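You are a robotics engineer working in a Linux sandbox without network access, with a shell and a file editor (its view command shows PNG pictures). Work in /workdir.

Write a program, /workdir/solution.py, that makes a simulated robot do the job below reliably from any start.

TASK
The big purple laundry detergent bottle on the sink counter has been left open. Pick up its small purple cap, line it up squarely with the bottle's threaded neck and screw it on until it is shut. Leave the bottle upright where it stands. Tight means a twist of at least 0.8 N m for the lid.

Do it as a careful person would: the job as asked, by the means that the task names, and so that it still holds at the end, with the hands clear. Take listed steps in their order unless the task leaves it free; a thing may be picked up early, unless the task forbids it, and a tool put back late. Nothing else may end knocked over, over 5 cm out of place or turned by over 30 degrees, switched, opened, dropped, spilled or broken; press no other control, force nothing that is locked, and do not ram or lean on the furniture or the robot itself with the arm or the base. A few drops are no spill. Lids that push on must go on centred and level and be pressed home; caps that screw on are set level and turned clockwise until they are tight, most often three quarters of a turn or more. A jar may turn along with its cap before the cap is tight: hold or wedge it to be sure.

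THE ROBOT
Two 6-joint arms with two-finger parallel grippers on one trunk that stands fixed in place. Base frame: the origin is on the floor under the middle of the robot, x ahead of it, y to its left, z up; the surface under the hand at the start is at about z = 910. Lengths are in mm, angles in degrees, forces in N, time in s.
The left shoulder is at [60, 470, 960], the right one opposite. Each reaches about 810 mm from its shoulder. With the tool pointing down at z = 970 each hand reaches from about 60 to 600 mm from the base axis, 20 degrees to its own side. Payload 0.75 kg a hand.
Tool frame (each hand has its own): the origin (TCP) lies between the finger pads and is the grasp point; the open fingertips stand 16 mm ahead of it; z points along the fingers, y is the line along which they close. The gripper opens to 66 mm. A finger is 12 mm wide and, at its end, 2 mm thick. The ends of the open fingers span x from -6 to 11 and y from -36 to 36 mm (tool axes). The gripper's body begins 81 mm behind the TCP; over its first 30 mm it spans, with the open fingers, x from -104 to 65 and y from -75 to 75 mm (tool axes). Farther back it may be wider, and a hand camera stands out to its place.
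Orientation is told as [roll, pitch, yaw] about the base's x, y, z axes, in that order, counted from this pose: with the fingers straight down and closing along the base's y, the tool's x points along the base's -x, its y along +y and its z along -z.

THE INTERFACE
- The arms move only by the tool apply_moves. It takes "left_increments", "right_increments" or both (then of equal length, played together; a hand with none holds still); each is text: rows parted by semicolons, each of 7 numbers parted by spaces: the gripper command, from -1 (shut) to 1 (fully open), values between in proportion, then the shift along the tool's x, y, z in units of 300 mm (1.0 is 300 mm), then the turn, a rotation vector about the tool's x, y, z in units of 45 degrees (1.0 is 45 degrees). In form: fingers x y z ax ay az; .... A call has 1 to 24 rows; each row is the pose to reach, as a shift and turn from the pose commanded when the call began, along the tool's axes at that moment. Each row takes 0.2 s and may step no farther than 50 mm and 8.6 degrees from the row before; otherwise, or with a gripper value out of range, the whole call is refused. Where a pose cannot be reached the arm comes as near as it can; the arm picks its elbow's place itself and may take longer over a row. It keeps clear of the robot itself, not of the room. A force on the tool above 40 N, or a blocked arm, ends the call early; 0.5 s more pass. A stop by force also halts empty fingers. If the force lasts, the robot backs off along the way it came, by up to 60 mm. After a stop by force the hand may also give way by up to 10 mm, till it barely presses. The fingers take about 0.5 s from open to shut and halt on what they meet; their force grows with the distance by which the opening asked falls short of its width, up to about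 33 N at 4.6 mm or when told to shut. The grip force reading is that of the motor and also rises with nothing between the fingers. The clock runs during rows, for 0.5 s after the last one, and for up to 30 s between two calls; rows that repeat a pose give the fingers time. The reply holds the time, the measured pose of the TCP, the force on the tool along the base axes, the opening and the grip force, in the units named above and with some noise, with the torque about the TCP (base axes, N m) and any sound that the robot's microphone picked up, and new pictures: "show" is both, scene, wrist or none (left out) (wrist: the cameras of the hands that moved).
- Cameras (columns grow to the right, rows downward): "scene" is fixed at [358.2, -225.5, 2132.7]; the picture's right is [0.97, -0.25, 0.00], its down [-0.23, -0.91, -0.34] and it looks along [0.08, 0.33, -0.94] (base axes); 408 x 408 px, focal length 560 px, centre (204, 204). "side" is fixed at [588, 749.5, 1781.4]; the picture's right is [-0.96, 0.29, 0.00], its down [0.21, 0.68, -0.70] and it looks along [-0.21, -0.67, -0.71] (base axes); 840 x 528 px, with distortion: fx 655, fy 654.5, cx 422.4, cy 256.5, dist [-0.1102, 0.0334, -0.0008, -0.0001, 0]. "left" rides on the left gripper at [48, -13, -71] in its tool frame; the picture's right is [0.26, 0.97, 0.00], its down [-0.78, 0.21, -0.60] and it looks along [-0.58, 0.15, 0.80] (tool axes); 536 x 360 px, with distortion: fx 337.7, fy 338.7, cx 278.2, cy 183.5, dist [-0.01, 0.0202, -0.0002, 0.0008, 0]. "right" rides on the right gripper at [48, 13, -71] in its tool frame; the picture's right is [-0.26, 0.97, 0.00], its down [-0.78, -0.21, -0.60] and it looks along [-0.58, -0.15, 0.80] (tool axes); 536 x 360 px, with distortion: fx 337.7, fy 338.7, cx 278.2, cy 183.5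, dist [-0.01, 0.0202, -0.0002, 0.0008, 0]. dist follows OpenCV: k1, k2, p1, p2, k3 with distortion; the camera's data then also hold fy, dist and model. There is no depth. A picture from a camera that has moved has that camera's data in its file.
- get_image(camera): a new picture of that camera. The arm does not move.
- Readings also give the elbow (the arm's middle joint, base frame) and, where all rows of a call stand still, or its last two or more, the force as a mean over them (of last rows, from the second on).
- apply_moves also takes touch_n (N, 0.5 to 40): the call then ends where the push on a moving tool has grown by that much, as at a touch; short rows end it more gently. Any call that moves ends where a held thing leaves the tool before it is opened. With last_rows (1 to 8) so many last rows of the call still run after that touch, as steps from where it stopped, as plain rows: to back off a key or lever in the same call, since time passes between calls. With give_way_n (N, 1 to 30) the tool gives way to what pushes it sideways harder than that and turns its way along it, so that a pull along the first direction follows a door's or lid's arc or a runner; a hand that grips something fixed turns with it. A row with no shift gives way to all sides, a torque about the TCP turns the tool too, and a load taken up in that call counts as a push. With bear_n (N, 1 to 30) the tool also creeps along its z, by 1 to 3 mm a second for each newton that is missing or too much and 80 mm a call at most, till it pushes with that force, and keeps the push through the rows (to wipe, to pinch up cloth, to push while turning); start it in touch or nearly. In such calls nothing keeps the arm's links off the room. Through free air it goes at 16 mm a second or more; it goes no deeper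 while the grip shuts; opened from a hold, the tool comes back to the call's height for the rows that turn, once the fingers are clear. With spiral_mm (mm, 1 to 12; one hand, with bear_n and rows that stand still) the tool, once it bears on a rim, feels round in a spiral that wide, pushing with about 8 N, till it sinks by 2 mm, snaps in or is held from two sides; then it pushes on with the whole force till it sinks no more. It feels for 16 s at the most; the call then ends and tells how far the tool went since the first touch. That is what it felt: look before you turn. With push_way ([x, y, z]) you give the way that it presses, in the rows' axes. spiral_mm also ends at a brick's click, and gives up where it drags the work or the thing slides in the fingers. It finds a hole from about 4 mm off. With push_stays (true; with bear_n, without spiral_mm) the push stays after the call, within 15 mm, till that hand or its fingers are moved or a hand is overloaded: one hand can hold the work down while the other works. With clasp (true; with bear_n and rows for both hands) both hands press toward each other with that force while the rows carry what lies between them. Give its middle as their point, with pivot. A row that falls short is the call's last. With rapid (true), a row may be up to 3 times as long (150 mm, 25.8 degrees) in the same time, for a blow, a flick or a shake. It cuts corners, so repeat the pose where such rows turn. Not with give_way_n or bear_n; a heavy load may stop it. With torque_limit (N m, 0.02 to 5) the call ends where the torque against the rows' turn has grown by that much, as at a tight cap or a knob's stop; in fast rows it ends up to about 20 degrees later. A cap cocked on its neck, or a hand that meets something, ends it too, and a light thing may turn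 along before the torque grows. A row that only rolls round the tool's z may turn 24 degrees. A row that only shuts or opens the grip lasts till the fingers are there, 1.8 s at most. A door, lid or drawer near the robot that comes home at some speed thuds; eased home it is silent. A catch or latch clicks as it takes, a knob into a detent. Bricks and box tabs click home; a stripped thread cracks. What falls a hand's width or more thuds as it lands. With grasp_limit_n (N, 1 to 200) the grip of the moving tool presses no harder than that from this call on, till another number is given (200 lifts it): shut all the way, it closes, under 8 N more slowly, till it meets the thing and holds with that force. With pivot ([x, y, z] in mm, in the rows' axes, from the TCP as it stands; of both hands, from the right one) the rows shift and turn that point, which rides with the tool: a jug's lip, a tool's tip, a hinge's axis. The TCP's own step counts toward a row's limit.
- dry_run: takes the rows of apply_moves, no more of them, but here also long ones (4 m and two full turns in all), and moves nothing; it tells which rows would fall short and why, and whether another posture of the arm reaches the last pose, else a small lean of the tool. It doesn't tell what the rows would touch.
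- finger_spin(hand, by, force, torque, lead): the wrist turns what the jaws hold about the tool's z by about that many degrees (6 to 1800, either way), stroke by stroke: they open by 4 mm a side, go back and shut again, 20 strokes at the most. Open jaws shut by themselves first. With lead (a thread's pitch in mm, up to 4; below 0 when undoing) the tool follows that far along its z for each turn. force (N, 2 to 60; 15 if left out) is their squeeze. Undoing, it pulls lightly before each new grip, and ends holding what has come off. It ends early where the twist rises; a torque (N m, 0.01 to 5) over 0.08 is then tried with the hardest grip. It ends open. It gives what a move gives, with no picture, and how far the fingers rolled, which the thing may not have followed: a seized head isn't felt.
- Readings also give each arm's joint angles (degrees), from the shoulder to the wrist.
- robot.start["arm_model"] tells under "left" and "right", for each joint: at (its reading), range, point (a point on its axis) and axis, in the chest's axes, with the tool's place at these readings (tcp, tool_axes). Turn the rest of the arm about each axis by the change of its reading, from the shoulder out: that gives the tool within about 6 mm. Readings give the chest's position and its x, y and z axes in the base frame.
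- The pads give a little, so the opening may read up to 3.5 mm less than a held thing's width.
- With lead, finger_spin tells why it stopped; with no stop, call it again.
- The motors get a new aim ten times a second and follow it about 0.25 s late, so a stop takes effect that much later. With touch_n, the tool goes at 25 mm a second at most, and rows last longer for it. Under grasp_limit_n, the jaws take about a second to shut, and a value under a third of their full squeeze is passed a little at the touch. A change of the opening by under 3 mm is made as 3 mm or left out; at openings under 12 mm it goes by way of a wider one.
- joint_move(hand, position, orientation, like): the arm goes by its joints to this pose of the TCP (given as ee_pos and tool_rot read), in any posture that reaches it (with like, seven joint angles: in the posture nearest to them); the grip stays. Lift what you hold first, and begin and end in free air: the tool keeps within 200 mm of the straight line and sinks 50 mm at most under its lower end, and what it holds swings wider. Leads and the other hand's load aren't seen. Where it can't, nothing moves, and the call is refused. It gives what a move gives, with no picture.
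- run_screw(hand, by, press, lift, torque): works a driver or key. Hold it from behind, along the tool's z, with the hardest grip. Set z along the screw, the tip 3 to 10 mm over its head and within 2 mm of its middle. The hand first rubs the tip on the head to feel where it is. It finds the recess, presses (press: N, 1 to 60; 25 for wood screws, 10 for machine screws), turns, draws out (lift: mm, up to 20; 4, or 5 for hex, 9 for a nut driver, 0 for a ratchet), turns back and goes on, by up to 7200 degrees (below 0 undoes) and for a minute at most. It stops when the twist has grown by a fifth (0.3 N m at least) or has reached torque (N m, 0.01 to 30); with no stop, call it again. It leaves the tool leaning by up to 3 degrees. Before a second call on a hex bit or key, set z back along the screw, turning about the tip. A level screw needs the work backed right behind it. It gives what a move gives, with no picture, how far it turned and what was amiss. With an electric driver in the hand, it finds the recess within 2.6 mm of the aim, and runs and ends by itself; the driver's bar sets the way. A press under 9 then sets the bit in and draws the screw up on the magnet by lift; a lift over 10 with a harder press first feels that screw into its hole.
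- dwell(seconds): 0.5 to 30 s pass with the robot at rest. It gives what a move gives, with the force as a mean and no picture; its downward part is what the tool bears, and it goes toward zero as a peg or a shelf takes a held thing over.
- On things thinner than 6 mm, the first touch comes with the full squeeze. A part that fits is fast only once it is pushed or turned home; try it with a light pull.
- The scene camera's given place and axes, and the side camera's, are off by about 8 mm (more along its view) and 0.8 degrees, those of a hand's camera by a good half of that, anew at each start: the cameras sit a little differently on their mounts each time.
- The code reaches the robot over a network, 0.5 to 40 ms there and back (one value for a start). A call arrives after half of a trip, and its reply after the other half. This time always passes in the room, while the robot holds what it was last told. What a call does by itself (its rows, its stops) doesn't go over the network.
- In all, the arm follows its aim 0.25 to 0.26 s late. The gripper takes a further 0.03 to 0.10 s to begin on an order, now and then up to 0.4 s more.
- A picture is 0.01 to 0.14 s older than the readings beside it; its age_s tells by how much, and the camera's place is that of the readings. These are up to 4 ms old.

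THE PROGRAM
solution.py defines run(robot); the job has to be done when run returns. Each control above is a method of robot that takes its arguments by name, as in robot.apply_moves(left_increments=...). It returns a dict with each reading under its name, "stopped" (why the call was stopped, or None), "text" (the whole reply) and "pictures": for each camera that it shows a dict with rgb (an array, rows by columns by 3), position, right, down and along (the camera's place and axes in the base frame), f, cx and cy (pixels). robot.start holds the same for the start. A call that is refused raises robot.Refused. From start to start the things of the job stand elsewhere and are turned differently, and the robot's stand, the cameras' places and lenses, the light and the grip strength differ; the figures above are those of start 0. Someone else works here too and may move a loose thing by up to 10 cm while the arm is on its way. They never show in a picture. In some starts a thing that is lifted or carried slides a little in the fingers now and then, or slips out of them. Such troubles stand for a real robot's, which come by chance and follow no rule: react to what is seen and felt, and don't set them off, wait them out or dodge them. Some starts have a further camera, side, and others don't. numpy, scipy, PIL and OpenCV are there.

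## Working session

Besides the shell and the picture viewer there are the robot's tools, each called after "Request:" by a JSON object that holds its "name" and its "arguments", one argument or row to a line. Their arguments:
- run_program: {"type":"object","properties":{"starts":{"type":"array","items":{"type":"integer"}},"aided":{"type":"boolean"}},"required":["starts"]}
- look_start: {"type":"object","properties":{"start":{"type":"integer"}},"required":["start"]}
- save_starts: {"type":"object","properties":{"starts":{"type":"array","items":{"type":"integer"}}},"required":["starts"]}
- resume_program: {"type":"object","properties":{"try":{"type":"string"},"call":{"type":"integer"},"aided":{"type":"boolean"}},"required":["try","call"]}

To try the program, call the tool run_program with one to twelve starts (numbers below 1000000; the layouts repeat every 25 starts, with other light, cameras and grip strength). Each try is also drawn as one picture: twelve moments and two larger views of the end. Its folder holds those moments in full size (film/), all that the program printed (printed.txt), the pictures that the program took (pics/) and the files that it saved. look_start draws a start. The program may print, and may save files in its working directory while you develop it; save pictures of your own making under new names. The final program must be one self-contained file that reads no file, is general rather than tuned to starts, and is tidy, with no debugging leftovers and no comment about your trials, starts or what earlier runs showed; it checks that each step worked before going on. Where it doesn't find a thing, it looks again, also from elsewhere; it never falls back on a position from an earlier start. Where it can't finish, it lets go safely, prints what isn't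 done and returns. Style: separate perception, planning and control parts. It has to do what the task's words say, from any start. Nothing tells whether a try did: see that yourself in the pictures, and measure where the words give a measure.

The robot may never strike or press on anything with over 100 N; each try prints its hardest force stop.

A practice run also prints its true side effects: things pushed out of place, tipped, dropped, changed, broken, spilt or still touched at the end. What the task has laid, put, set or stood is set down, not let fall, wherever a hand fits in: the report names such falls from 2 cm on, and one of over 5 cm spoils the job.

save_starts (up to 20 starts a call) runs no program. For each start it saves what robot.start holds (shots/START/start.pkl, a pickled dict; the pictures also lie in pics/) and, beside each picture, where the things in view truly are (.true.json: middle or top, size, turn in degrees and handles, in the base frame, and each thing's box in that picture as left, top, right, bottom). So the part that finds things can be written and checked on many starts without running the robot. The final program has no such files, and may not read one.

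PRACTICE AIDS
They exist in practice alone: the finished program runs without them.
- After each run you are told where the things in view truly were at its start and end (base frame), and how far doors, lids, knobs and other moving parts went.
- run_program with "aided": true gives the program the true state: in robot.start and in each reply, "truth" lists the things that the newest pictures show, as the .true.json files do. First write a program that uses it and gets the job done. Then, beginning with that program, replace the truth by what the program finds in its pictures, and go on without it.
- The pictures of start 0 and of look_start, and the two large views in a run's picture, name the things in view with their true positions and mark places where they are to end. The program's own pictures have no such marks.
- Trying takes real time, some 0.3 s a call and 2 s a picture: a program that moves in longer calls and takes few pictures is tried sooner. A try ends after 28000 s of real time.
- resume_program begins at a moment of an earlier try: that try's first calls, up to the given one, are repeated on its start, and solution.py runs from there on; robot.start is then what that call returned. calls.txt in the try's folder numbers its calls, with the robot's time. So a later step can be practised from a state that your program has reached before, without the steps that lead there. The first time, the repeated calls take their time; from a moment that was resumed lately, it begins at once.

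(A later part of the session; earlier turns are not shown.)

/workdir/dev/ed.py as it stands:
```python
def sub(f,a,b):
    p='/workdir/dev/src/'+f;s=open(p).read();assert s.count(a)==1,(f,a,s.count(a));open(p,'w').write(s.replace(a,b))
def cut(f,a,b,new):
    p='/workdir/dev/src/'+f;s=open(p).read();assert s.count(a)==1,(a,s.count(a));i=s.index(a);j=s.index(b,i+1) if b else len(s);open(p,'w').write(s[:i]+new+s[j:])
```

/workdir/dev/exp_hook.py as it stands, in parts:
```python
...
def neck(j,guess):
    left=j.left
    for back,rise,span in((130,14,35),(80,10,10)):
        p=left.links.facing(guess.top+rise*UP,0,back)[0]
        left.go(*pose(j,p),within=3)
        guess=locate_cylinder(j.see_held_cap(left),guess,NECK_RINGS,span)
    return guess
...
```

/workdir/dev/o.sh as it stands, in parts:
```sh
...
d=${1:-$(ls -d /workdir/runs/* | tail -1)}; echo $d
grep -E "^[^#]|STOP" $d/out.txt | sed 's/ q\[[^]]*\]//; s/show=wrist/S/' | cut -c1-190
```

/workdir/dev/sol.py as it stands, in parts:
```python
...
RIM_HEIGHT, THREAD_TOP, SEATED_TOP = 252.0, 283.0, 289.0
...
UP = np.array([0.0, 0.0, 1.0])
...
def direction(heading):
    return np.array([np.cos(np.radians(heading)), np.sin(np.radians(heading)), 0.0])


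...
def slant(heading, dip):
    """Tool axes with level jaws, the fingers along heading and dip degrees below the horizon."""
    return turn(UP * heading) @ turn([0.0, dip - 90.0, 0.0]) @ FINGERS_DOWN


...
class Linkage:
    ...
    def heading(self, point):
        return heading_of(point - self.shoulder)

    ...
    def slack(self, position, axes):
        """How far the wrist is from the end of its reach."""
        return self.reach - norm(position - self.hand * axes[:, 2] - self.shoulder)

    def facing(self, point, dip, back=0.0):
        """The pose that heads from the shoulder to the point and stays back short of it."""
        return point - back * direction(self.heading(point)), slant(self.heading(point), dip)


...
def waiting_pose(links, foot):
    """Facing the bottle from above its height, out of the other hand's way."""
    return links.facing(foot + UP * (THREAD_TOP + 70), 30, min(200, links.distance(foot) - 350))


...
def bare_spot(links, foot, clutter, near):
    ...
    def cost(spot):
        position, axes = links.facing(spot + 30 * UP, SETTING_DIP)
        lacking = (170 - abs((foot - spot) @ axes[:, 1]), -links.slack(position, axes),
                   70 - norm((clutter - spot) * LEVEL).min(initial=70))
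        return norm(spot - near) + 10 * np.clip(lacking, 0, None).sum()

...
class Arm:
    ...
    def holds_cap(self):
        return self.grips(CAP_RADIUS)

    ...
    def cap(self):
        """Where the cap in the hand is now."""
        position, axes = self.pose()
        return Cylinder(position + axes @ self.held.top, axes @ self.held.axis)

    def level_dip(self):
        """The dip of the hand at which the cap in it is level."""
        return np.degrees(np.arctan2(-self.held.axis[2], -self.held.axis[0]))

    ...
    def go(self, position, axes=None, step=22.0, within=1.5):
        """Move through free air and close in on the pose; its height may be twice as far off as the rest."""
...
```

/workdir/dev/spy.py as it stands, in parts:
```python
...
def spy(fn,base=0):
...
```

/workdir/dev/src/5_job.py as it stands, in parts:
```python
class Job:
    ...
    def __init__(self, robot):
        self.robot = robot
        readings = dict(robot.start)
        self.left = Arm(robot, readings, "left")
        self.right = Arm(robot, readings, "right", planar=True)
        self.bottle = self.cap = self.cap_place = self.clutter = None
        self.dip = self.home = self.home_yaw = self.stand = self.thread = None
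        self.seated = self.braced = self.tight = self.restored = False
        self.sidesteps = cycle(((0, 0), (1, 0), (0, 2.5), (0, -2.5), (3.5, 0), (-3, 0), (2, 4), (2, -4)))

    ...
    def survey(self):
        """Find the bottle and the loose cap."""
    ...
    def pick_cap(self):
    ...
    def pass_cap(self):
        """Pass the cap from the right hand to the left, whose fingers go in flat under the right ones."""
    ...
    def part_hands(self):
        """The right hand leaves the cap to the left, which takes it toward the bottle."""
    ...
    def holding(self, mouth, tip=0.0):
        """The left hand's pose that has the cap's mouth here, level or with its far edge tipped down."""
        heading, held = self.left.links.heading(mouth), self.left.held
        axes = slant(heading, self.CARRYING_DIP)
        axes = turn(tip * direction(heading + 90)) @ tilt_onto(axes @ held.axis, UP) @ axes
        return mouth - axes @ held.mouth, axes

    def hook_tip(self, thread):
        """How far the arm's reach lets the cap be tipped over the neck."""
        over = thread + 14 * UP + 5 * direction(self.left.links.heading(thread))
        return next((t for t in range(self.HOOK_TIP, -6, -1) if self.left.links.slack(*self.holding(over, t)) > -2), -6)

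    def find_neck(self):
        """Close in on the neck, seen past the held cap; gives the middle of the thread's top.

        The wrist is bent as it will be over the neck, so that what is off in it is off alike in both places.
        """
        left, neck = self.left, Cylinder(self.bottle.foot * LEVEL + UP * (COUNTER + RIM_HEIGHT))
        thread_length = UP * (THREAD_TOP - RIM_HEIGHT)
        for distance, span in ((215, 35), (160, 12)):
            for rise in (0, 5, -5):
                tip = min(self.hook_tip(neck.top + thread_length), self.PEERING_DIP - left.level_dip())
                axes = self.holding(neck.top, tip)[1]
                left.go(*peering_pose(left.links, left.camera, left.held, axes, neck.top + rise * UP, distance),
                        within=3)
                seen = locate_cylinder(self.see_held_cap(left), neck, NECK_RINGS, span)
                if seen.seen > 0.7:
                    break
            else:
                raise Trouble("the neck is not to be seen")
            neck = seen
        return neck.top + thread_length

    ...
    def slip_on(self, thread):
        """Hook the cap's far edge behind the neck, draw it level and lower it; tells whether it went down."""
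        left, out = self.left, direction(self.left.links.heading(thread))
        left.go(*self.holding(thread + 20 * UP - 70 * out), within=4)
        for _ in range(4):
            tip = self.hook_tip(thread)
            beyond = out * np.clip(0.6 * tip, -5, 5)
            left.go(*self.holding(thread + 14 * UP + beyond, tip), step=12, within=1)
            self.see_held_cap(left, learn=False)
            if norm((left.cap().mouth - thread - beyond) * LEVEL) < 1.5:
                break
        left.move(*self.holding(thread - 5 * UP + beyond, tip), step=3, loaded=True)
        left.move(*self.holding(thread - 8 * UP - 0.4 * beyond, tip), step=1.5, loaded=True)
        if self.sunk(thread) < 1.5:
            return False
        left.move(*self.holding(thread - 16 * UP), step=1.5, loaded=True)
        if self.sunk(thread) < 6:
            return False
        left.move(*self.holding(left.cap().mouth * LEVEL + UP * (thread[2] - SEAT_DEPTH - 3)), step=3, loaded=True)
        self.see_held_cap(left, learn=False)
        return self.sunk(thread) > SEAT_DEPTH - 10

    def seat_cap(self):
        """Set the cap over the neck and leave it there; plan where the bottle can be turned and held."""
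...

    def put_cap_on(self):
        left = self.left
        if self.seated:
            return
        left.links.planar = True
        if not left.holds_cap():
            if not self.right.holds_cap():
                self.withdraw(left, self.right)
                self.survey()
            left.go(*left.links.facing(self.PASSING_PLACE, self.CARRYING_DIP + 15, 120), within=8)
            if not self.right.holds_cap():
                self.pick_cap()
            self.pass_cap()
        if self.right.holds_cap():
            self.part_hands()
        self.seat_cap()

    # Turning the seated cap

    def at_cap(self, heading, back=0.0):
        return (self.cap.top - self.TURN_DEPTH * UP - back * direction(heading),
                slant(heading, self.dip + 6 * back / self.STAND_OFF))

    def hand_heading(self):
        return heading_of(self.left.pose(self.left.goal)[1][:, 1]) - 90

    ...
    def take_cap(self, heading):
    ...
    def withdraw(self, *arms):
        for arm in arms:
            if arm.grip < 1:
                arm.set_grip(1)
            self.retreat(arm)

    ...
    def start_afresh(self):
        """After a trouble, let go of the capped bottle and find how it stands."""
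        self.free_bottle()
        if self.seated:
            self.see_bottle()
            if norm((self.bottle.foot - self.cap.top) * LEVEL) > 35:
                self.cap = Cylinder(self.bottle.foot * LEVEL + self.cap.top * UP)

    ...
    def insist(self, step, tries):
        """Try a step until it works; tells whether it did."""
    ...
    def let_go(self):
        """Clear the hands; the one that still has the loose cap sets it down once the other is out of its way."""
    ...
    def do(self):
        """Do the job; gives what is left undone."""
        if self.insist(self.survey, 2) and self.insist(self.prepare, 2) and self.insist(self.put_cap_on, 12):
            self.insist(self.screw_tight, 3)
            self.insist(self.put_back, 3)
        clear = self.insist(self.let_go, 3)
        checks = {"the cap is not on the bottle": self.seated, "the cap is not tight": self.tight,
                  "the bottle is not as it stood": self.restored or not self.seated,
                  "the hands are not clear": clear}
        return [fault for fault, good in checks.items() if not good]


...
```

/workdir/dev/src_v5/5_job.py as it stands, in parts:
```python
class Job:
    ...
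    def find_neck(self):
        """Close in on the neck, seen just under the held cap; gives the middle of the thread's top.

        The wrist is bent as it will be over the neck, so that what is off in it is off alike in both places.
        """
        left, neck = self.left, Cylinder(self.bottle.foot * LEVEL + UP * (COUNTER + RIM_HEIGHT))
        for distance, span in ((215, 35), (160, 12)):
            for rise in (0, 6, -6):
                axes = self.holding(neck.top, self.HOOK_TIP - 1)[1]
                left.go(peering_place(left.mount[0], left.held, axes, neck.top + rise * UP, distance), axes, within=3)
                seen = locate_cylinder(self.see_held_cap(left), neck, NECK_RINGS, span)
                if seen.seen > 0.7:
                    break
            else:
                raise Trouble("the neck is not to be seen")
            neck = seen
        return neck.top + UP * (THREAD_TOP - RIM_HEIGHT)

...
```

View /workdir/dev/m0.png

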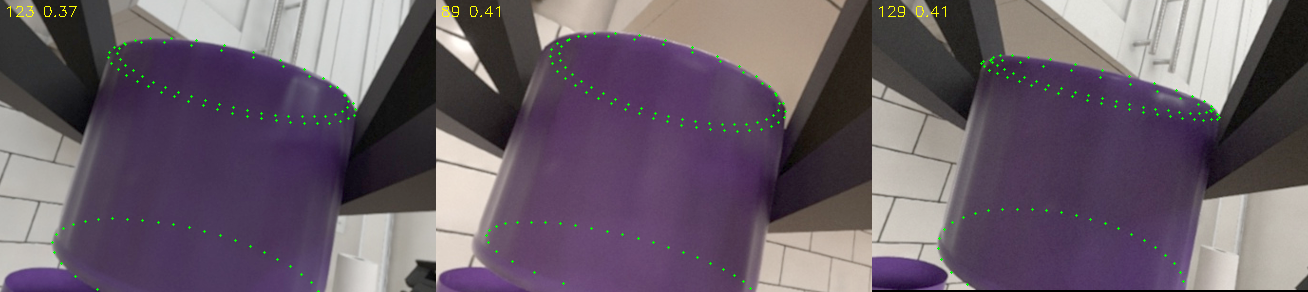

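```bash
cd /workdir; python3 - <<'E'
import sys;sys.path.insert(0,'dev')
from ed import *
cut('5_job.py','    def hook_tip(self, thread):','    def find_neck(self):','''    def hook_tip(self, thread):
        """How far to tip the cap over the neck: its far edge down if the arm reaches, else its near edge."""
        over = thread + 14 * UP + 5 * direction(self.left.links.heading(thread))
        reached = (tip for tip in range(self.HOOK_TIP, 8, -1) if self.left.links.slack(*self.holding(over, tip)) > -2)
        return next(reached, -self.HOOK_TIP)

''')
sub('5_job.py','''        thread_length = UP * (THREAD_TOP - RIM_HEIGHT)
''','')
sub('5_job.py','''                tip = min(self.hook_tip(neck.top + thread_length), self.PEERING_DIP - left.level_dip())
                axes = self.holding(neck.top, tip)[1]
''','''                axes = self.holding(neck.top, self.PEERING_DIP - left.level_dip())[1]
''')
sub('5_job.py','return neck.top + thread_length','return neck.top + UP * (THREAD_TOP - RIM_HEIGHT)')
cut('5_job.py','''        """Close in on the neck''','''        left, neck =''','''        """Close in on the neck, seen past the held cap; gives the middle of the thread's top."""
''')
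sub('5_job.py','beyond = out * np.clip(0.6 * tip, -5, 5)','beyond = 5 * np.sign(tip) * out')
sub('5_job.py',"Hook the cap's far edge behind the neck, draw it level and lower it; tells whether it went down.","Hook the tipped cap's low edge over the neck, draw it level and lower it; tells whether it went down.")
sub('3_planning.py','-links.slack(position, axes),','25 - links.slack(position, axes),')
cut('5_job.py','    def put_cap_on(self):','    # Turning the seated cap','''    def put_cap_on(self):
        """Go on from wherever the cap is. When one grip fails again and again, set the cap down and pick it anew."""
        left = self.left
        if self.seated:
            return
        left.links.planar = True
        if left.holds_cap() and self.tries_in_grip >= 4:
            self.let_go()
        if not left.holds_cap():
            self.tries_in_grip = 0
            if not self.right.holds_cap():
                self.withdraw(left, self.right)
                self.survey()
            left.go(*left.links.facing(self.PASSING_PLACE, self.CARRYING_DIP + 15, 120), within=8)
            if not self.right.holds_cap():
                self.pick_cap()
            self.pass_cap()
        if self.right.holds_cap():
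            self.part_hands()
        self.tries_in_grip += 1
        self.seat_cap()

''')
sub('5_job.py','''        self.sidesteps =''','''        self.tries_in_grip = 0
        self.sidesteps =''')
sub('5_job.py','self.insist(self.put_cap_on, 12)','self.insist(self.put_cap_on, 16)')
E
bash dev/build.sh; cat > dev/exp_high.py <<'E'
import sys,os,numpy as np
sys.path.insert(0,'/workdir/dev')
import spy,sol
from sol import *
def f(R):
    j=Job(R);hook=Job.hook_tip
    j.insist(j.survey,2) and j.insist(j.prepare,2) and j.insist(j.put_cap_on,9)
    at=Job.at_cap
    for depth,dip,back,neg in ((24,15,6,1),(15,21,6,0),(12,25,5,1),(10,27,-4,0)):
        if not j.seated: break
        L=j.left;h=L.links.heading(j.cap.top);old=j.dip
        j.TURN_DEPTH=depth;j.dip=next(d for d in range(dip,10,-1) if L.links.slack(j.cap.top-depth*UP-back*direction(h),slant(h,d))>0)
        print('! FAULT high grip',depth,j.dip,neg)
        Job.at_cap=lambda s,hh,b=0.:at(s,hh,b or back);j.take_cap(h);Job.at_cap=at
        j.seated=False;j.start_afresh();j.TURN_DEPTH=16.;j.dip=old;j.tries_in_grip=0 if back>0 else 3
        Job.hook_tip=(lambda s,t:-12) if neg else hook
        L.links.planar=True;L.go(*waiting_pose(L.links,j.bottle.foot),within=10)
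        if back<0: j.tries_in_grip=4
        j.insist(j.put_cap_on,9)
    print('! seated',j.seated);j.insist(j.let_go,2);R.get_image(camera='scene')
run=spy.spy(f)
E
cp dev/exp_high.py solution.py
```

```text
(no output)
```

Request:
{"name": "run_program", "arguments": {
  "starts": [204,39,402,406,411,424,417,405,420,401],
  "aided": true
}}

```text
start 204: the program ran to its end; ended at 521 s after 325 calls; force stops 0; side effects: none; picture: runs/039_start204/film.png
truly, at the start (base frame, mm): laundry detergent middle [667.0, 181.0, 1051.0], turned 128.0 degrees; dish cloth middle [530.0, -590.0, 911.0], its own corners [[709.0, -717.0, 911.0], [660.0, -421.0, 911.0], [359.0, -465.0, 911.0], [411.0, -764.0, 911.0]], 100% lying open; dinner plate middle [510.0, -200.0, 920.0], turned 90.0 degrees; kitchen roll middle [650.0, -710.0, 1026.0], turned 90.0 degrees
truly, at the end (base frame, mm): laundry detergent middle [668.0, 183.0, 1051.0], turned 125.0 degrees; lid middle [668.0, 183.0, 1179.0], turned 156.0 degrees; dinner plate middle [510.0, -200.0, 920.0], turned 90.0 degrees; dish cloth middle [530.0, -590.0, 911.0], its own corners [[709.0, -717.0, 911.0], [660.0, -421.0, 911.0], [359.0, -465.0, 911.0], [411.0, -764.0, 911.0]], 100% lying open; tap spout middle [789.0, 595.0, 1182.0], turned to 0.0 degrees (shut 0.0, open 60.0); sponge middle [450.0, 70.0, 926.0]; kitchen roll middle [650.0, -710.0, 1026.0], turned 90.0 degrees
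truly, parts that move: tap spout turns from 0 (shut) to 60 (open) degrees: 0 at the start, 0 to 0 on the way, 0 at the end; dishwasher program dial turns from 0 (shut) to 240 (open) degrees: 0 at the start, 0 to 0 on the way, 0 at the end; candles drawer slides from 0 (shut) to 95 (open) mm: -0 at the start, -0 to -0 on the way, -0 at the end; tap lever turns from 0 (shut) to 40 (open) degrees: 0 at the start, 0 to 0 on the way, 0 at the end; ginger drawer slides from 0 (shut) to 95 (open) mm: 0 at the start, 0 to 0 on the way, 0 at the end

start 39: the program ran to its end; ended at 413 s after 262 calls; force stops 0; side effects: none; picture: runs/039_start39/film.png
truly, at the start (base frame, mm): laundry detergent middle [601.0, 119.0, 1051.0], turned 56.0 degrees; dish cloth middle [480.0, -640.0, 911.0], its own corners [[659.0, -767.0, 911.0], [610.0, -471.0, 911.0], [309.0, -515.0, 911.0], [361.0, -814.0, 911.0]], 100% lying open; dinner plate middle [460.0, -250.0, 920.0], turned 90.0 degrees; kitchen roll middle [600.0, -760.0, 1026.0], turned 90.0 degrees; tap spout middle [739.0, 545.0, 1182.0], turned to 0.0 degrees (shut 0.0, open 60.0)
truly, at the end (base frame, mm): laundry detergent middle [603.0, 118.0, 1051.0], turned 56.0 degrees; lid middle [603.0, 118.0, 1179.0], turned 95.0 degrees; dinner plate middle [460.0, -250.0, 920.0], turned 90.0 degrees; tap spout middle [739.0, 545.0, 1182.0], turned to 0.0 degrees (shut 0.0, open 60.0); dish cloth middle [480.0, -640.0, 911.0], its own corners [[659.0, -767.0, 911.0], [610.0, -471.0, 911.0], [309.0, -515.0, 911.0], [361.0, -814.0, 911.0]], 100% lying open; cereal bowl middle [720.0, -350.0, 941.0], turned 90.0 degrees
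truly, parts that move: tap spout turns from 0 (shut) to 60 (open) degrees: 0 at the start, 0 to 0 on the way, 0 at the end; candles drawer slides from 0 (shut) to 95 (open) mm: -0 at the start, -0 to -0 on the way, -0 at the end; ginger drawer slides from 0 (shut) to 95 (open) mm: 0 at the start, 0 to 0 on the way, 0 at the end

start 402: the program ran to its end; ended at 407 s after 257 calls; force stops 0; side effects: none; picture: runs/039_start402/film.png
truly, at the start (base frame, mm): laundry detergent middle [416.0, 144.0, 1051.0], turned -33.0 degrees; dinner plate middle [460.0, -300.0, 920.0], turned 90.0 degrees; dish cloth middle [480.0, -690.0, 911.0], its own corners [[659.0, -817.0, 911.0], [610.0, -521.0, 911.0], [309.0, -565.0, 911.0], [361.0, -864.0, 911.0]], 100% lying open
truly, at the end (base frame, mm): laundry detergent middle [418.0, 139.0, 1051.0], turned -37.0 degrees; lid middle [418.0, 139.0, 1179.0], turned 111.0 degrees; dinner plate middle [460.0, -300.0, 920.0], turned 90.0 degrees; cereal bowl middle [720.0, -400.0, 941.0], turned 90.0 degrees; dish cloth middle [480.0, -690.0, 911.0], its own corners [[659.0, -817.0, 911.0], [610.0, -521.0, 911.0], [309.0, -565.0, 911.0], [361.0, -864.0, 911.0]], 100% lying open
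truly, parts that move: tap spout turns from 0 (shut) to 60 (open) degrees: 0 at the start, 0 to 0 on the way, 0 at the end

start 406: the program ran to its end; ended at 893 s after 563 calls; force stops 0; side effects: none; picture: runs/039_start406/film.png
truly, at the start (base frame, mm): laundry detergent middle [637.0, 147.0, 1051.0], turned 117.0 degrees; dinner plate middle [460.0, -300.0, 920.0], turned 90.0 degrees; dish cloth middle [480.0, -690.0, 911.0], its own corners [[659.0, -817.0, 911.0], [610.0, -521.0, 911.0], [309.0, -565.0, 911.0], [361.0, -864.0, 911.0]], 100% lying open; tap spout middle [739.0, 495.0, 1182.0], turned to 0.0 degrees (shut 0.0, open 60.0)
truly, at the end (base frame, mm): laundry detergent middle [642.0, 145.0, 1051.0], turned 119.0 degrees; dinner plate middle [460.0, -300.0, 920.0], turned 90.0 degrees; lid middle [642.0, 145.0, 1179.0], turned -160.0 degrees; tap spout middle [739.0, 495.0, 1182.0], turned to 0.0 degrees (shut 0.0, open 60.0); cereal bowl middle [720.0, -400.0, 941.0], turned 90.0 degrees; dish cloth middle [480.0, -690.0, 911.0], its own corners [[659.0, -817.0, 911.0], [610.0, -521.0, 911.0], [309.0, -565.0, 911.0], [361.0, -864.0, 911.0]], 100% lying open
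truly, parts that move: tap spout turns from 0 (shut) to 60 (open) degrees: 0 at the start, 0 to 0 on the way, 0 at the end; dishwasher program dial turns from 0 (shut) to 240 (open) degrees: 0 at the start, 0 to 0 on the way, 0 at the end; candles drawer slides from 0 (shut) to 95 (open) mm: 0 at the start, 0 to 0 on the way, 0 at the end; tap lever turns from 0 (shut) to 40 (open) degrees: 0 at the start, 0 to 0 on the way, 0 at the end; bouillon drawer slides from 0 (shut) to 95 (open) mm: 0 at the start, 0 to 0 on the way, 0 at the end; ginger drawer slides from 0 (shut) to 95 (open) mm: 0 at the start, 0 to 0 on the way, 0 at the end

start 411: the program ran to its end; ended at 583 s after 372 calls; force stops 0; side effects: none; picture: runs/039_start411/film.png
truly, at the start (base frame, mm): laundry detergent middle [469.0, 0.0, 1051.0], turned -56.0 degrees; dinner plate middle [460.0, -450.0, 920.0], turned 90.0 degrees; lid middle [520.0, -250.0, 930.0], turned 90.0 degrees; sponge middle [400.0, -180.0, 926.0]; dishwasher program dial middle [280.0, -310.0, 777.0], turned to 0.0 degrees (shut 0.0, open 240.0); dishwasher power button middle [289.0, -250.0, 771.0], slid to -0.0 (shut 0.0, open 2.0)
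truly, at the end (base frame, mm): laundry detergent middle [470.0, -5.0, 1051.0], turned -54.0 degrees; dinner plate middle [460.0, -450.0, 920.0], turned 90.0 degrees; tap spout middle [739.0, 345.0, 1182.0], turned to 0.0 degrees (shut 0.0, open 60.0); sponge middle [400.0, -180.0, 926.0]; lid middle [470.0, -5.0, 1179.0], turned 74.0 degrees; mug middle [708.0, -266.0, 958.0], turned 130.0 degrees
truly, parts that move: dishwasher program dial turns from 0 (shut) to 240 (open) degrees: 0 at the start, 0 to 0 on the way, 0 at the end; dishwasher power button slides from 0 (shut) to 2 (open) mm: -0 at the start, -0 to -0 on the way, -0 at the end; tap spout turns from 0 (shut) to 60 (open) degrees: 0 at the start, 0 to 0 on the way, 0 at the end; candles drawer slides from 0 (shut) to 95 (open) mm: -0 at the start, -0 to -0 on the way, -0 at the end

start 424: the program ran to its end; ended at 434 s after 269 calls; force stops 0; side effects: none; picture: runs/039_start424/film.png
truly, at the start (base frame, mm): laundry detergent middle [660.0, 189.0, 1051.0], turned 149.0 degrees; dish cloth middle [480.0, -590.0, 911.0], its own corners [[659.0, -717.0, 911.0], [610.0, -421.0, 911.0], [309.0, -465.0, 911.0], [361.0, -764.0, 911.0]], 100% lying open; dinner plate middle [460.0, -200.0, 920.0], turned 90.0 degrees; kitchen roll middle [600.0, -710.0, 1026.0], turned 90.0 degrees
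truly, at the end (base frame, mm): laundry detergent middle [664.0, 185.0, 1051.0], turned 153.0 degrees; lid middle [664.0, 185.0, 1179.0], turned 131.0 degrees; dinner plate middle [460.0, -200.0, 920.0], turned 90.0 degrees; dish cloth middle [480.0, -590.0, 911.0], its own corners [[659.0, -717.0, 911.0], [610.0, -421.0, 911.0], [309.0, -465.0, 911.0], [361.0, -764.0, 911.0]], 100% lying open; kitchen roll middle [600.0, -710.0, 1026.0], turned 90.0 degrees; sponge middle [400.0, 70.0, 926.0]; cereal bowl middle [720.0, -300.0, 941.0], turned 90.0 degrees
truly, parts that move: tap spout turns from 0 (shut) to 60 (open) degrees: 0 at the start, 0 to 0 on the way, 0 at the end; candles drawer slides from 0 (shut) to 95 (open) mm: 0 at the start, 0 to 0 on the way, 0 at the end; ginger drawer slides from 0 (shut) to 95 (open) mm: 0 at the start, 0 to 0 on the way, 0 at the end; bouillon drawer slides from 0 (shut) to 95 (open) mm: 0 at the start, 0 to 0 on the way, 0 at the end; tap lever turns from 0 (shut) to 40 (open) degrees: 0 at the start, 0 to 0 on the way, 0 at the end

start 417: the program ran to its end; ended at 591 s after 368 calls; force stops 0; side effects: none; picture: runs/039_start417/film.png
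truly, at the start (base frame, mm): laundry detergent middle [637.0, 208.0, 1051.0], turned 2.0 degrees; dish cloth middle [480.0, -640.0, 911.0], its own corners [[659.0, -767.0, 911.0], [610.0, -471.0, 911.0], [309.0, -515.0, 911.0], [361.0, -814.0, 911.0]], 100% lying open; dinner plate middle [460.0, -250.0, 920.0], turned 90.0 degrees; kitchen roll middle [600.0, -760.0, 1026.0], turned 90.0 degrees; tap spout middle [739.0, 545.0, 1182.0], turned to 0.0 degrees (shut 0.0, open 60.0)
truly, at the end (base frame, mm): laundry detergent middle [641.0, 205.0, 1051.0], turned 3.0 degrees; lid middle [641.0, 205.0, 1180.0], turned 158.0 degrees; dinner plate middle [460.0, -250.0, 920.0], turned 90.0 degrees; tap spout middle [739.0, 545.0, 1182.0], turned to 0.0 degrees (shut 0.0, open 60.0); dish cloth middle [480.0, -640.0, 911.0], its own corners [[659.0, -767.0, 911.0], [610.0, -471.0, 911.0], [309.0, -515.0, 911.0], [361.0, -814.0, 911.0]], 100% lying open; cereal bowl middle [720.0, -350.0, 941.0], turned 90.0 degrees
truly, parts that move: tap spout turns from 0 (shut) to 60 (open) degrees: 0 at the start, 0 to 0 on the way, 0 at the end; dishwasher program dial turns from 0 (shut) to 240 (open) degrees: 0 at the start, 0 to 0 on the way, 0 at the end; dishwasher power button slides from 0 (shut) to 2 (open) mm: -0 at the start, -0 to -0 on the way, -0 at the end; candles drawer slides from 0 (shut) to 95 (open) mm: -0 at the start, -0 to -0 on the way, -0 at the end; bouillon drawer slides from 0 (shut) to 95 (open) mm: 0 at the start, 0 to 0 on the way, 0 at the end; tap lever turns from 0 (shut) to 40 (open) degrees: 0 at the start, 0 to 0 on the way, 0 at the end; ginger drawer slides from 0 (shut) to 95 (open) mm: 0 at the start, 0 to 0 on the way, 0 at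 the end

start 405: the program ran to its end; ended at 477 s after 309 calls; force stops 9, the hardest at 40 N; side effects: none; picture: runs/039_start405/film.png
truly, at the start (base frame, mm): laundry detergent middle [502.0, 111.0, 1052.0], turned 37.0 degrees; dinner plate middle [460.0, -350.0, 920.0], turned 90.0 degrees; dish cloth middle [480.0, -740.0, 911.0], its own corners [[659.0, -867.0, 911.0], [610.0, -571.0, 911.0], [309.0, -615.0, 911.0], [361.0, -914.0, 911.0]], 100% lying open; tap spout middle [739.0, 445.0, 1182.0], turned to 0.0 degrees (shut 0.0, open 60.0); lid middle [520.0, -150.0, 930.0], turned 90.0 degrees
truly, at the end (base frame, mm): laundry detergent middle [503.0, 108.0, 1051.0], turned 35.0 degrees; dinner plate middle [460.0, -350.0, 920.0], turned 90.0 degrees; tap spout middle [739.0, 445.0, 1182.0], turned to 0.0 degrees (shut 0.0, open 60.0); cereal bowl middle [720.0, -450.0, 941.0], turned 90.0 degrees; sponge middle [400.0, -80.0, 926.0]
truly, parts that move: tap spout turns from 0 (shut) to 60 (open) degrees: 0 at the start, 0 to 0 on the way, 0 at the end; dishwasher program dial turns from 0 (shut) to 240 (open) degrees: 0 at the start, 0 to 0 on the way, 0 at the end; dishwasher power button slides from 0 (shut) to 2 (open) mm: -0 at the start, -0 to -0 on the way, -0 at the end; candles drawer slides from 0 (shut) to 95 (open) mm: 0 at the start, 0 to 0 on the way, 0 at the end

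start 420: the program ran to its end; ended at 413 s after 312 calls; force stops 1, the hardest at 40 N; side effects: detergent tipped; spilled 742 ml or g; detergent was pushed out of place; detergent is still touched; detergent/cap is still touched; something was spilt; picture: runs/039_start420/film.png
truly, at the start (base frame, mm): laundry detergent middle [430.0, 152.0, 1052.0], turned 111.0 degrees; dinner plate middle [460.0, -300.0, 920.0], turned 90.0 degrees; dish cloth middle [480.0, -690.0, 911.0], its own corners [[659.0, -817.0, 911.0], [610.0, -521.0, 911.0], [309.0, -565.0, 911.0], [361.0, -864.0, 911.0]], 100% lying open; tap spout middle [739.0, 495.0, 1182.0], turned to 0.0 degrees (shut 0.0, open 60.0)
truly, at the end (base frame, mm): laundry detergent middle [-22.0, 176.0, 879.0], turned -18.0 degrees; lid middle [209.0, 431.0, 1214.0], turned 139.0 degrees; dinner plate middle [460.0, -300.0, 920.0], turned 90.0 degrees; cereal bowl middle [720.0, -400.0, 941.0], turned 90.0 degrees; dish cloth middle [480.0, -690.0, 911.0], its own corners [[659.0, -817.0, 911.0], [610.0, -521.0, 911.0], [309.0, -565.0, 911.0], [361.0, -864.0, 911.0]], 100% lying open
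truly, parts that move: tap spout turns from 0 (shut) to 60 (open) degrees: 0 at the start, 0 to 0 on the way, 0 at the end; dishwasher program dial turns from 0 (shut) to 240 (open) degrees: 0 at the start, 0 to 0 on the way, 0 at the end; dishwasher power button slides from 0 (shut) to 2 (open) mm: -0 at the start, -0 to -0 on the way, -0 at the end

start 401: the program ran to its end; ended at 575 s after 286 calls; force stops 2, the hardest at 40 N; side effects: detergent/cap on the floor; picture: runs/039_start401/film.png
truly, at the start (base frame, mm): laundry detergent middle [572.0, 76.0, 1051.0], turned 172.0 degrees; dinner plate middle [460.0, -300.0, 920.0], turned 90.0 degrees; dish cloth middle [480.0, -690.0, 911.0], its own corners [[659.0, -817.0, 911.0], [610.0, -521.0, 911.0], [309.0, -565.0, 911.0], [361.0, -864.0, 911.0]], 100% lying open; tap spout middle [739.0, 495.0, 1182.0], turned to 0.0 degrees (shut 0.0, open 60.0)
truly, at the end (base frame, mm): laundry detergent middle [614.0, 148.0, 1051.0], turned 167.0 degrees; dinner plate middle [460.0, -300.0, 920.0], turned 90.0 degrees; tap spout middle [739.0, 495.0, 1182.0], turned to 0.0 degrees (shut 0.0, open 60.0); cereal bowl middle [720.0, -400.0, 941.0], turned 90.0 degrees; dish cloth middle [480.0, -690.0, 911.0], its own corners [[659.0, -817.0, 911.0], [610.0, -521.0, 911.0], [309.0, -565.0, 911.0], [361.0, -864.0, 911.0]], 100% lying open
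truly, parts that move: tap spout turns from 0 (shut) to 60 (open) degrees: 0 at the start, 0 to 0 on the way, 0 at the end; dishwasher program dial turns from 0 (shut) to 240 (open) degrees: 0 at the start, 0 to 0 on the way, 0 at the end; tap lever turns from 0 (shut) to 40 (open) degrees: 0 at the start, 0 to 0 on the way, 0 at the end
```

```bash
cd /workdir; cat > dev/seq.sh <<'E'
for d in $(ls -d runs/$1_start* | sort -V); do echo "${d#*start}: $(grep -E '^=> .*slip_on|^! |Trouble|Error|^== [0-9]+ (set_cap|pick_cap)' $d/out.txt | sed -E 's/=> ([0-9]+) slip_on 1.0/OK\1/; s/=> ([0-9]+) slip_on 0.0/no\1/; s/! FAULT high grip/|HIGH/; s/Trouble: the //; s/cap did not go over the neck.//; s/STOP.*\((left|right) hand\).*limit.*stop\)/STOP \1/; s/; the commanded.*//; s/== //; s/ is not to be seen/ unseen/' | cut -c1-60 | grep . | uniq -c | sed -E 's/^ +1 //; s/^ +//' | tr '\n' ';')"; done
E
bash dev/seq.sh 039
```

```text
39: 17 pick_cap;OK67;|HIGH 24 15 1;OK99;|HIGH 15 21 0;OK128;|HIGH 12 25 1;OK167;|HIGH 10 27 0;186 set_cap_down;195 pick_cap;OK252;! seated True;
204: 17 pick_cap;OK66;|HIGH 24 15 1;OK99;|HIGH 15 21 0;OK128;|HIGH 12 25 1;no158;OK178;|HIGH 10 27 0;195 set_cap_down;205 pick_cap;no255;no270;no291;OK315;! seated True;
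401: 17 pick_cap;OK78;|HIGH 24 15 1;OK111;|HIGH 15 21 0;OK143;|HIGH 12 25 1;OK173;|HIGH 10 27 0;190 set_cap_down;! 193 STOP left;! 195 STOP left;! 195 TXT heard: thud, thud, thud, thud;204 pick_cap;right hand did not get to its place.;214 pick_cap;right hand did not get to its place.;223 pick_cap;right hand did not get to its place.;232 pick_cap;right hand did not get to its place.;242 pick_cap;right hand did not get to its place.;252 pick_cap;right hand did not get to its place.;261 pick_cap;right hand did not get to its place.;270 pick_cap;right hand did not get to its place.;279 pick_cap;right hand did not get to its place.;! seated False;
402: 17 pick_cap;OK71;|HIGH 24 15 1;OK102;|HIGH 15 21 0;OK136;|HIGH 12 25 1;OK172;|HIGH 10 27 0;189 set_cap_down;200 pick_cap;OK247;! seated True;
405: 17 pick_cap;OK76;|HIGH 24 15 1;no104;no125;no143;OK171;|HIGH 15 21 0;no198;no215;2 neck unseen.;241 set_cap_down;250 pick_cap;! 262 STOP right (hand on the other arm);! 263 STOP right (hand on the other arm);! 264 STOP right (hand on the other arm);right hand did not get to its place.;left hand did not get to its place.;! 273 STOP left (hand on the other arm);left hand did not get to its place.;! 274 STOP left (hand on the other arm);! 276 STOP left (hand on the other arm);! 282 STOP right (hand on the other arm);! 283 STOP right (hand on the other arm);! 284 STOP right (hand on the other arm);right hand did not get to its place.;left hand did not get to its place.;! seated False;299 set_cap_down;! 305 TXT heard: thud;
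406: 17 pick_cap;OK65;|HIGH 24 15 1;OK97;|HIGH 15 21 0;4 neck unseen.;169 set_cap_down;178 pick_cap;no222;OK245;|HIGH 12 25 1;4 neck unseen.;302 set_cap_down;311 pick_cap;no360;no380;no396;no411;417 set_cap_down;426 pick_cap;OK477;|HIGH 10 27 0;494 set_cap_down;503 pick_cap;OK553;! seated True;
411: 17 pick_cap;OK74;|HIGH 24 15 1;OK108;|HIGH 15 21 0;no143;3 neck unseen.;180 set_cap_down;191 pick_cap;OK248;|HIGH 12 25 1;OK280;|HIGH 10 27 0;297 set_cap_down;307 pick_cap;OK362;! seated True;
417: 17 pick_cap;OK69;|HIGH 24 15 1;OK102;|HIGH 15 21 0;OK140;|HIGH 12 25 1;3 neck unseen.;bottle unseen.;201 set_cap_down;212 pick_cap;OK260;|HIGH 10 27 0;278 set_cap_down;287 pick_cap;OK358;! seated True;
420: 17 pick_cap;no63;OK86;|HIGH 24 15 1;OK118;|HIGH 15 21 0;OK148;|HIGH 12 25 1;! 160 STOP left;neck unseen.;! 205 TXT left hand out of reach, approached as far as the a;neck unseen.;! 235 STOP stopped in row 8 (left hand): the arm was blocked;! 235 TXT the left upper arm leant on something, up to 15 N;! 236 TXT the left upper arm leant on something, up to 10 N;! 237 TXT the left upper arm leant on something, up to 10 N;! 238 TXT the left upper arm leant on something, up to 8 N;! 239 TXT the left upper arm leant on something, up to 6 N;! 240 TXT the left upper arm leant on something, up to 8 N;! 242 TXT the left upper arm leant on something, up to 9 N;! 243 STOP stopped in row 3 (left hand): the arm was blocked;! 243 TXT the left upper arm leant on something, up to 33 N;neck unseen.;bottle unseen.;! 256 TXT right hand out of reach, approached as far as the ;! 258 TXT right hand out of reach, approached as far as the ;! 260 TXT right hand out of reach, approached as far as the ;right hand did not get to its place.;! 266 TXT left hand out of reach, approached as far as the a;! 268 TXT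 left hand out of reach, approached as far as the a;! 270 TXT left hand out of reach, approached as far as the a;left hand did not get to its place.;! 272 TXT left hand out of reach, approached as far as the a;! 274 TXT left hand out of reach, approached as far as the a;! 276 TXT left hand out of reach, approached as far as the a;! 278 TXT left hand out of reach, approached as far as the a;left hand did not get to its place.;! 280 TXT left hand out of reach, approached as far as the a;! 282 TXT left hand out of reach, approached as far as the a;! 284 TXT left hand out of reach, approached as far as the a;! 286 TXT left hand out of reach, approached as far as the a;left hand did not get to its place.;! 288 TXT left hand out of reach, approached as far as the a;! 290 TXT left hand out of reach, approached as far as the a;! 292 TXT left hand out of reach, approached as far as the a;! 294 TXT left hand out of reach, approached as far as the a;left hand did not get to its place.;! seated False;! 296 TXT left hand out of reach, approached as far as the a;! 298 TXT left hand out of reach, approached as far as the a;! 300 TXT left hand out of reach, approached as far as the a;! 302 TXT left hand out of reach, approached as far as the a;left hand did not get to its place.;! 304 TXT left hand out of reach, approached as far as the a;! 306 TXT left hand out of reach, approached as far as the a;! 308 TXT left hand out of reach, approached as far as the a;! 310 TXT left hand out of reach, approached as far as the a;left hand did not get to its place.;
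424: 17 pick_cap;OK68;|HIGH 24 15 1;OK100;|HIGH 15 21 0;no130;OK148;|HIGH 12 25 1;OK177;|HIGH 10 27 0;194 set_cap_down;205 pick_cap;OK259;! seated True;
```

```bash
cd /workdir; show(){ awk -v a=$2 -v b=$3 '{n=$2; if($1 ~ /^#/) n=substr($1,2); if($1=="==" || $1=="!" || $1=="T" || $1=="v" || $1 ~ /^#/) {if(n+0>0) cur=n+0} if(cur>=a && cur<=b) print}' runs/$1/out.txt | grep -v '^l \|^g ' | sed -E 's/ T\[[^]]*\]//; s/ show=wrist//' | cut -c1-${4:-150}; }; declare -f show > dev/show.sh; show 039_start420 153 172; echo; show 039_start401 190 204
```

```text
#153 t231 l n1 p[382.9, 181.2, 1186.7] ypr[-40.5  33.3  -1.8] F[-7  6 -8] g65.9/0 q[ 42 -17 101   0  40   2]
T 153 lau [429, 150, 1052] y110 t1 lid [428, 148, 1180] y119 t1 rel 9
v 153 left seated [ 420.3  139.2 1204. ] moved[-1.4  3.8 -0.6] tilt[-0. -0.] seen 0.98 err[-7.7 -8.8  4. ]
! FAULT high grip 12 25 1
#154 t232 l n3 p[386.4, 180.9, 1190.6] ypr[-41.6  30.2  -2. ] F[  8 -10   7] g65.9/0 q[ 41 -18 103   3  36  -1] 
#155 t233 l n1 p[386.4, 181.0, 1190.5] ypr[-41.6  30.2  -2. ] F[ 9 -8  7] g65.9/0 q[ 41 -18 103   3  36  -1]
v 155 left seated [ 420.3  139.4 1204.3] moved[-5.   4.6 -1.4] tilt[-0. -0.] seen 0.99 err[-7.7 -8.6  4.3]
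#156 t234 l n5 p[406.0, 165.4, 1191.4] ypr[-41.3  27.5  -1.8] F[-7  9 -6] g65.9/0 q[ 41 -14 101   2  31  -1] 
#157 t236 l n6 p[425.7, 149.8, 1189.8] ypr[-41.1  24.7  -1.6] F[-6 10 -5] g65.9/0 q[ 41 -10  99   2  26   0] 
#158 t237 l n1 p[426.0, 149.3, 1190.1] ypr[-41.   24.7  -1.7] F[-10  11  -3] g55.9/33 q[ 41 -10  99   2  26   0] 
#159 t241 l n16 p[430.9, 143.8, 1217.4] ypr[-41.5  28.9  -1.7] F[-14  12 -29] g55.9/32 q[41 -7 88  2 38 -1] 
#160 t242 l n7 p[423.1, 150.8, 1190.4] ypr[-41.5  32.3  -1.9] F[ -9  10 -11] g55.7/33 q[41 -8 92  3 38 -1] 
! 160 STOP stopped in row 3 (left hand): the force on the tool passed its limit at 40 N (the readings are from after the stop); the commanded pose is 
#161 t244 l n8 p[355.2, 205.5, 1222.5] ypr[-42.   28.4  -1.5] F[ 13 -15  -7] g55.7/32 q[ 41 -25 103   2  40  -1] 
#162 t246 l n3 p[355.2, 206.7, 1223.8] ypr[-41.7  28.1  -1.6] F[  5  -8 -19] g55.7/32 q[ 41 -25 103   2  40  -1] 
#163 t247 l n3 p[355.0, 207.3, 1226.4] ypr[-41.9  27.7  -1.6] F[  6  -8 -20] g55.7/32 q[ 41 -25 103   2  40  -1] 
#164 t248 l n3 p[355.2, 207.0, 1228.1] ypr[-42.   27.3  -1.6] F[  3  -7 -23] g55.7/32 q[ 41 -26 103   3  40  -1] 
#165 t249 l n3 p[356.7, 208.6, 1231.0] ypr[-41.5  26.8  -1.6] F[  8  -4 -18] g55.7/33 q[ 41 -26 103   2  39  -1] 
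#166 t250 l n3 p[355.6, 207.5, 1231.6] ypr[-41.3  26.8  -1.5] F[  9  -4 -17] g55.7/32 q[ 41 -26 103   1  39   0] 
#167 t251 l n4 p[337.7, 236.8, 1250.8] ypr[-38.9  31.3  -1. ] F[  6  -7 -23] g55.7/32 q[ 40 -28  98  -1  51   2] 
#168 t252 l n3 p[337.5, 238.0, 1253.5] ypr[-38.7  31.1  -1.3] F[  3  -6 -24] g55.7/32 q[ 40 -28  98  -1  52   2] 
#169 t254 l n3 p[336.5, 238.8, 1254.5] ypr[-38.8  31.2  -1.9] F[  3  -5 -27] g55.7/32 q[ 40 -28  98   0  52   2] 
== 169 seat_cap
#170 t254 l n1 p[336.5, 239.1, 1255.0] ypr[-38.9  31.1  -1.8] F[  4  -7 -21] g55.7/33 q[ 40 -28  98   0  52   2]
T 170 lau [345, 242, 1116] y110 t1 lid [343, 243, 1244] y118 t1 rel 8
v 170 left cap [ 335.   233.5 1268.6] moved[-0.5  0.5  0.3] tilt[ 2.7 -1.8] seen 0.30 err[-8.  -9.5  4.6]
v 170 left cap [ 332.9  234.7 1268.1] moved[-1.3  4.1  2.8] tilt[-1.2  0.4] seen 0.42 err[-10.1  -8.3   4.1]
v 170 left cap [ 333.   234.7 1268. ] moved[-1.   4.6  3.1] tilt[-1.2  0.3] seen 0.42 err[-10.   -8.3   4. ]
#171 t256 r n3 p[281.4, -65.3, 1127.8] ypr[61.7 44.3 -0.2] F[ 9 14  8] g65.5/0 q[61 -8 97  0 45  0] 
#172 t256 r n1 p[281.3, -65.3, 1127.7] ypr[61.7 44.3 -0.2] F[ 9 14  7] g65.5/0 q[61 -8 97  0 45  0]
T 172 lau [345, 242, 1117] y110 t1 lid [342, 244, 1245] y118 t1 rel 8
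v 172 bottle [341.6 212.9 993. ] yaw -69 match 0.80 err[ -3.4 -29.1  83. ] -179
v 172 bottle [ 336.1  202.1 1001. ] yaw -71 match 0.78 err[ -8.9 -39.9  91. ] 179

#190 t288 l n10 p[402.2, 398.6, 1236.5] ypr[-10.4  33.3  -1.9] F[10  0 13] g54.0/30 q[ 12 -30 102   0  52   2] 
== 190 set_cap_down
#191 t294 l n24 p[296.2, -54.6, 1249.9] ypr[-64.1  42.7  -1.4] F[ -8  17 -15] g54.0/30 q[66 29 21  0 83  2] 
#192 t298 l n17 p[354.1, -182.6, 976.8] ypr[-64.2  43.9  -1.9] F[-13  29  -4] g54.0/29 q[66 52 35  0 47  2] 
#193 t299 l n12 p[354.6, -181.5, 977.1] ypr[-64.2  43.9  -1.5] F[-12  26  -7] g54.0/29 q[66 51 36  0 47  2] 
! 193 STOP stopped in row 3 (left hand): the force on the tool passed its limit at 40 N (the readings are from after the stop); the commanded pose is 
#194 t300 l n1 p[354.2, -182.2, 977.9] ypr[-64.1  43.8  -1.7] F[-13  27  -7] g65.9/0 q[66 51 36  0 47  2] 
#195 t301 l n8 p[353.4, -179.7, 986.0] ypr[-64.3  43.1  -1.6] F[ 2 -3  4] g65.9/0 q[66 50 38  0 46  2] 
! 195 STOP stopped in row 3 (left hand): the force on the tool passed its limit at 40 N (the readings are from after the stop); the commanded pose is 
! 195 TXT heard: thud, thud, thud, thud
== 195 withdraw
#196 t304 l n16 p[319.6, -109.4, 1244.0] ypr[-64.6  30.2  -1.9] F[ 12 -27  16] g65.9/0 q[66 32 25  0 63  2] 
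#197 t310 l n24 p[401.3, 400.4, 1227.5] ypr[-10.9  35.   -2.5] F[10 -2  9] g65.9/0 q[ 10 -30 102   2  53   0] 
#198 t311 l n2 p[400.9, 401.2, 1227.2] ypr[-10.8  35.1  -2.5] F[11 -3  9] g65.9/0 q[ 10 -30 102   2  53   0] 
== 198 withdraw
== 198 survey
v 199 bottle [581.   50.4 910. ] yaw -180 match 0.81 err[  9.  -25.6   0. ] 7
v 200 side cap [583.4 194.1 966.5] moved[-2.7 -6.9  5.3] tilt[ 0. -0.] seen 0.33 err[  11.4  118.1 -232.5]
#201 t313 r n10 p[376.5, -254.4, 1264.5] ypr[31.9 63.2  0.7] F[-11 -10 -20] g66.0/0 q[ 35  -1  54  -1 100   3] 
#202 t314 r n1 p[376.5, -254.4, 1264.6] ypr[31.9 63.2  0.7] F[-11  -9 -18] g66.0/0 q[ 35  -1  54  -1 101   3]
v 202 right cap [494.3 101.5 955.3] moved[ -8.2 -12.7   5.8] tilt[-0.  0.] seen 0.21 err[ -77.7   25.5 -243.7]
v 202 right cap [923.1 625.7 970.5] moved[-2.1 -8.9  3.1] tilt[-0.  0.] seen 0.37 err[ 351.1  549.7 -228.5]
v 202 right cap [494.  100.9 956.1] moved[ -7.3 -12.9   5.2] tilt[-0.  0.] seen 0.22 err[ -78.    24.9 -242.9]
#203 t319 l n21 p[327.2, 11.1, 1252.0] ypr[-58.6  26.9  -2.6] F[ -7  14 -14] g65.9/0 q[60  1 73  0 43  3] 
#204 t320 l n3 p[327.9, 9.2, 1237.4] ypr[-58.4  28.7  -2.1] F[ 3 -2  7] g65.9/0 q[60  2 74  0 43  3] 
== 204 pick_cap
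```

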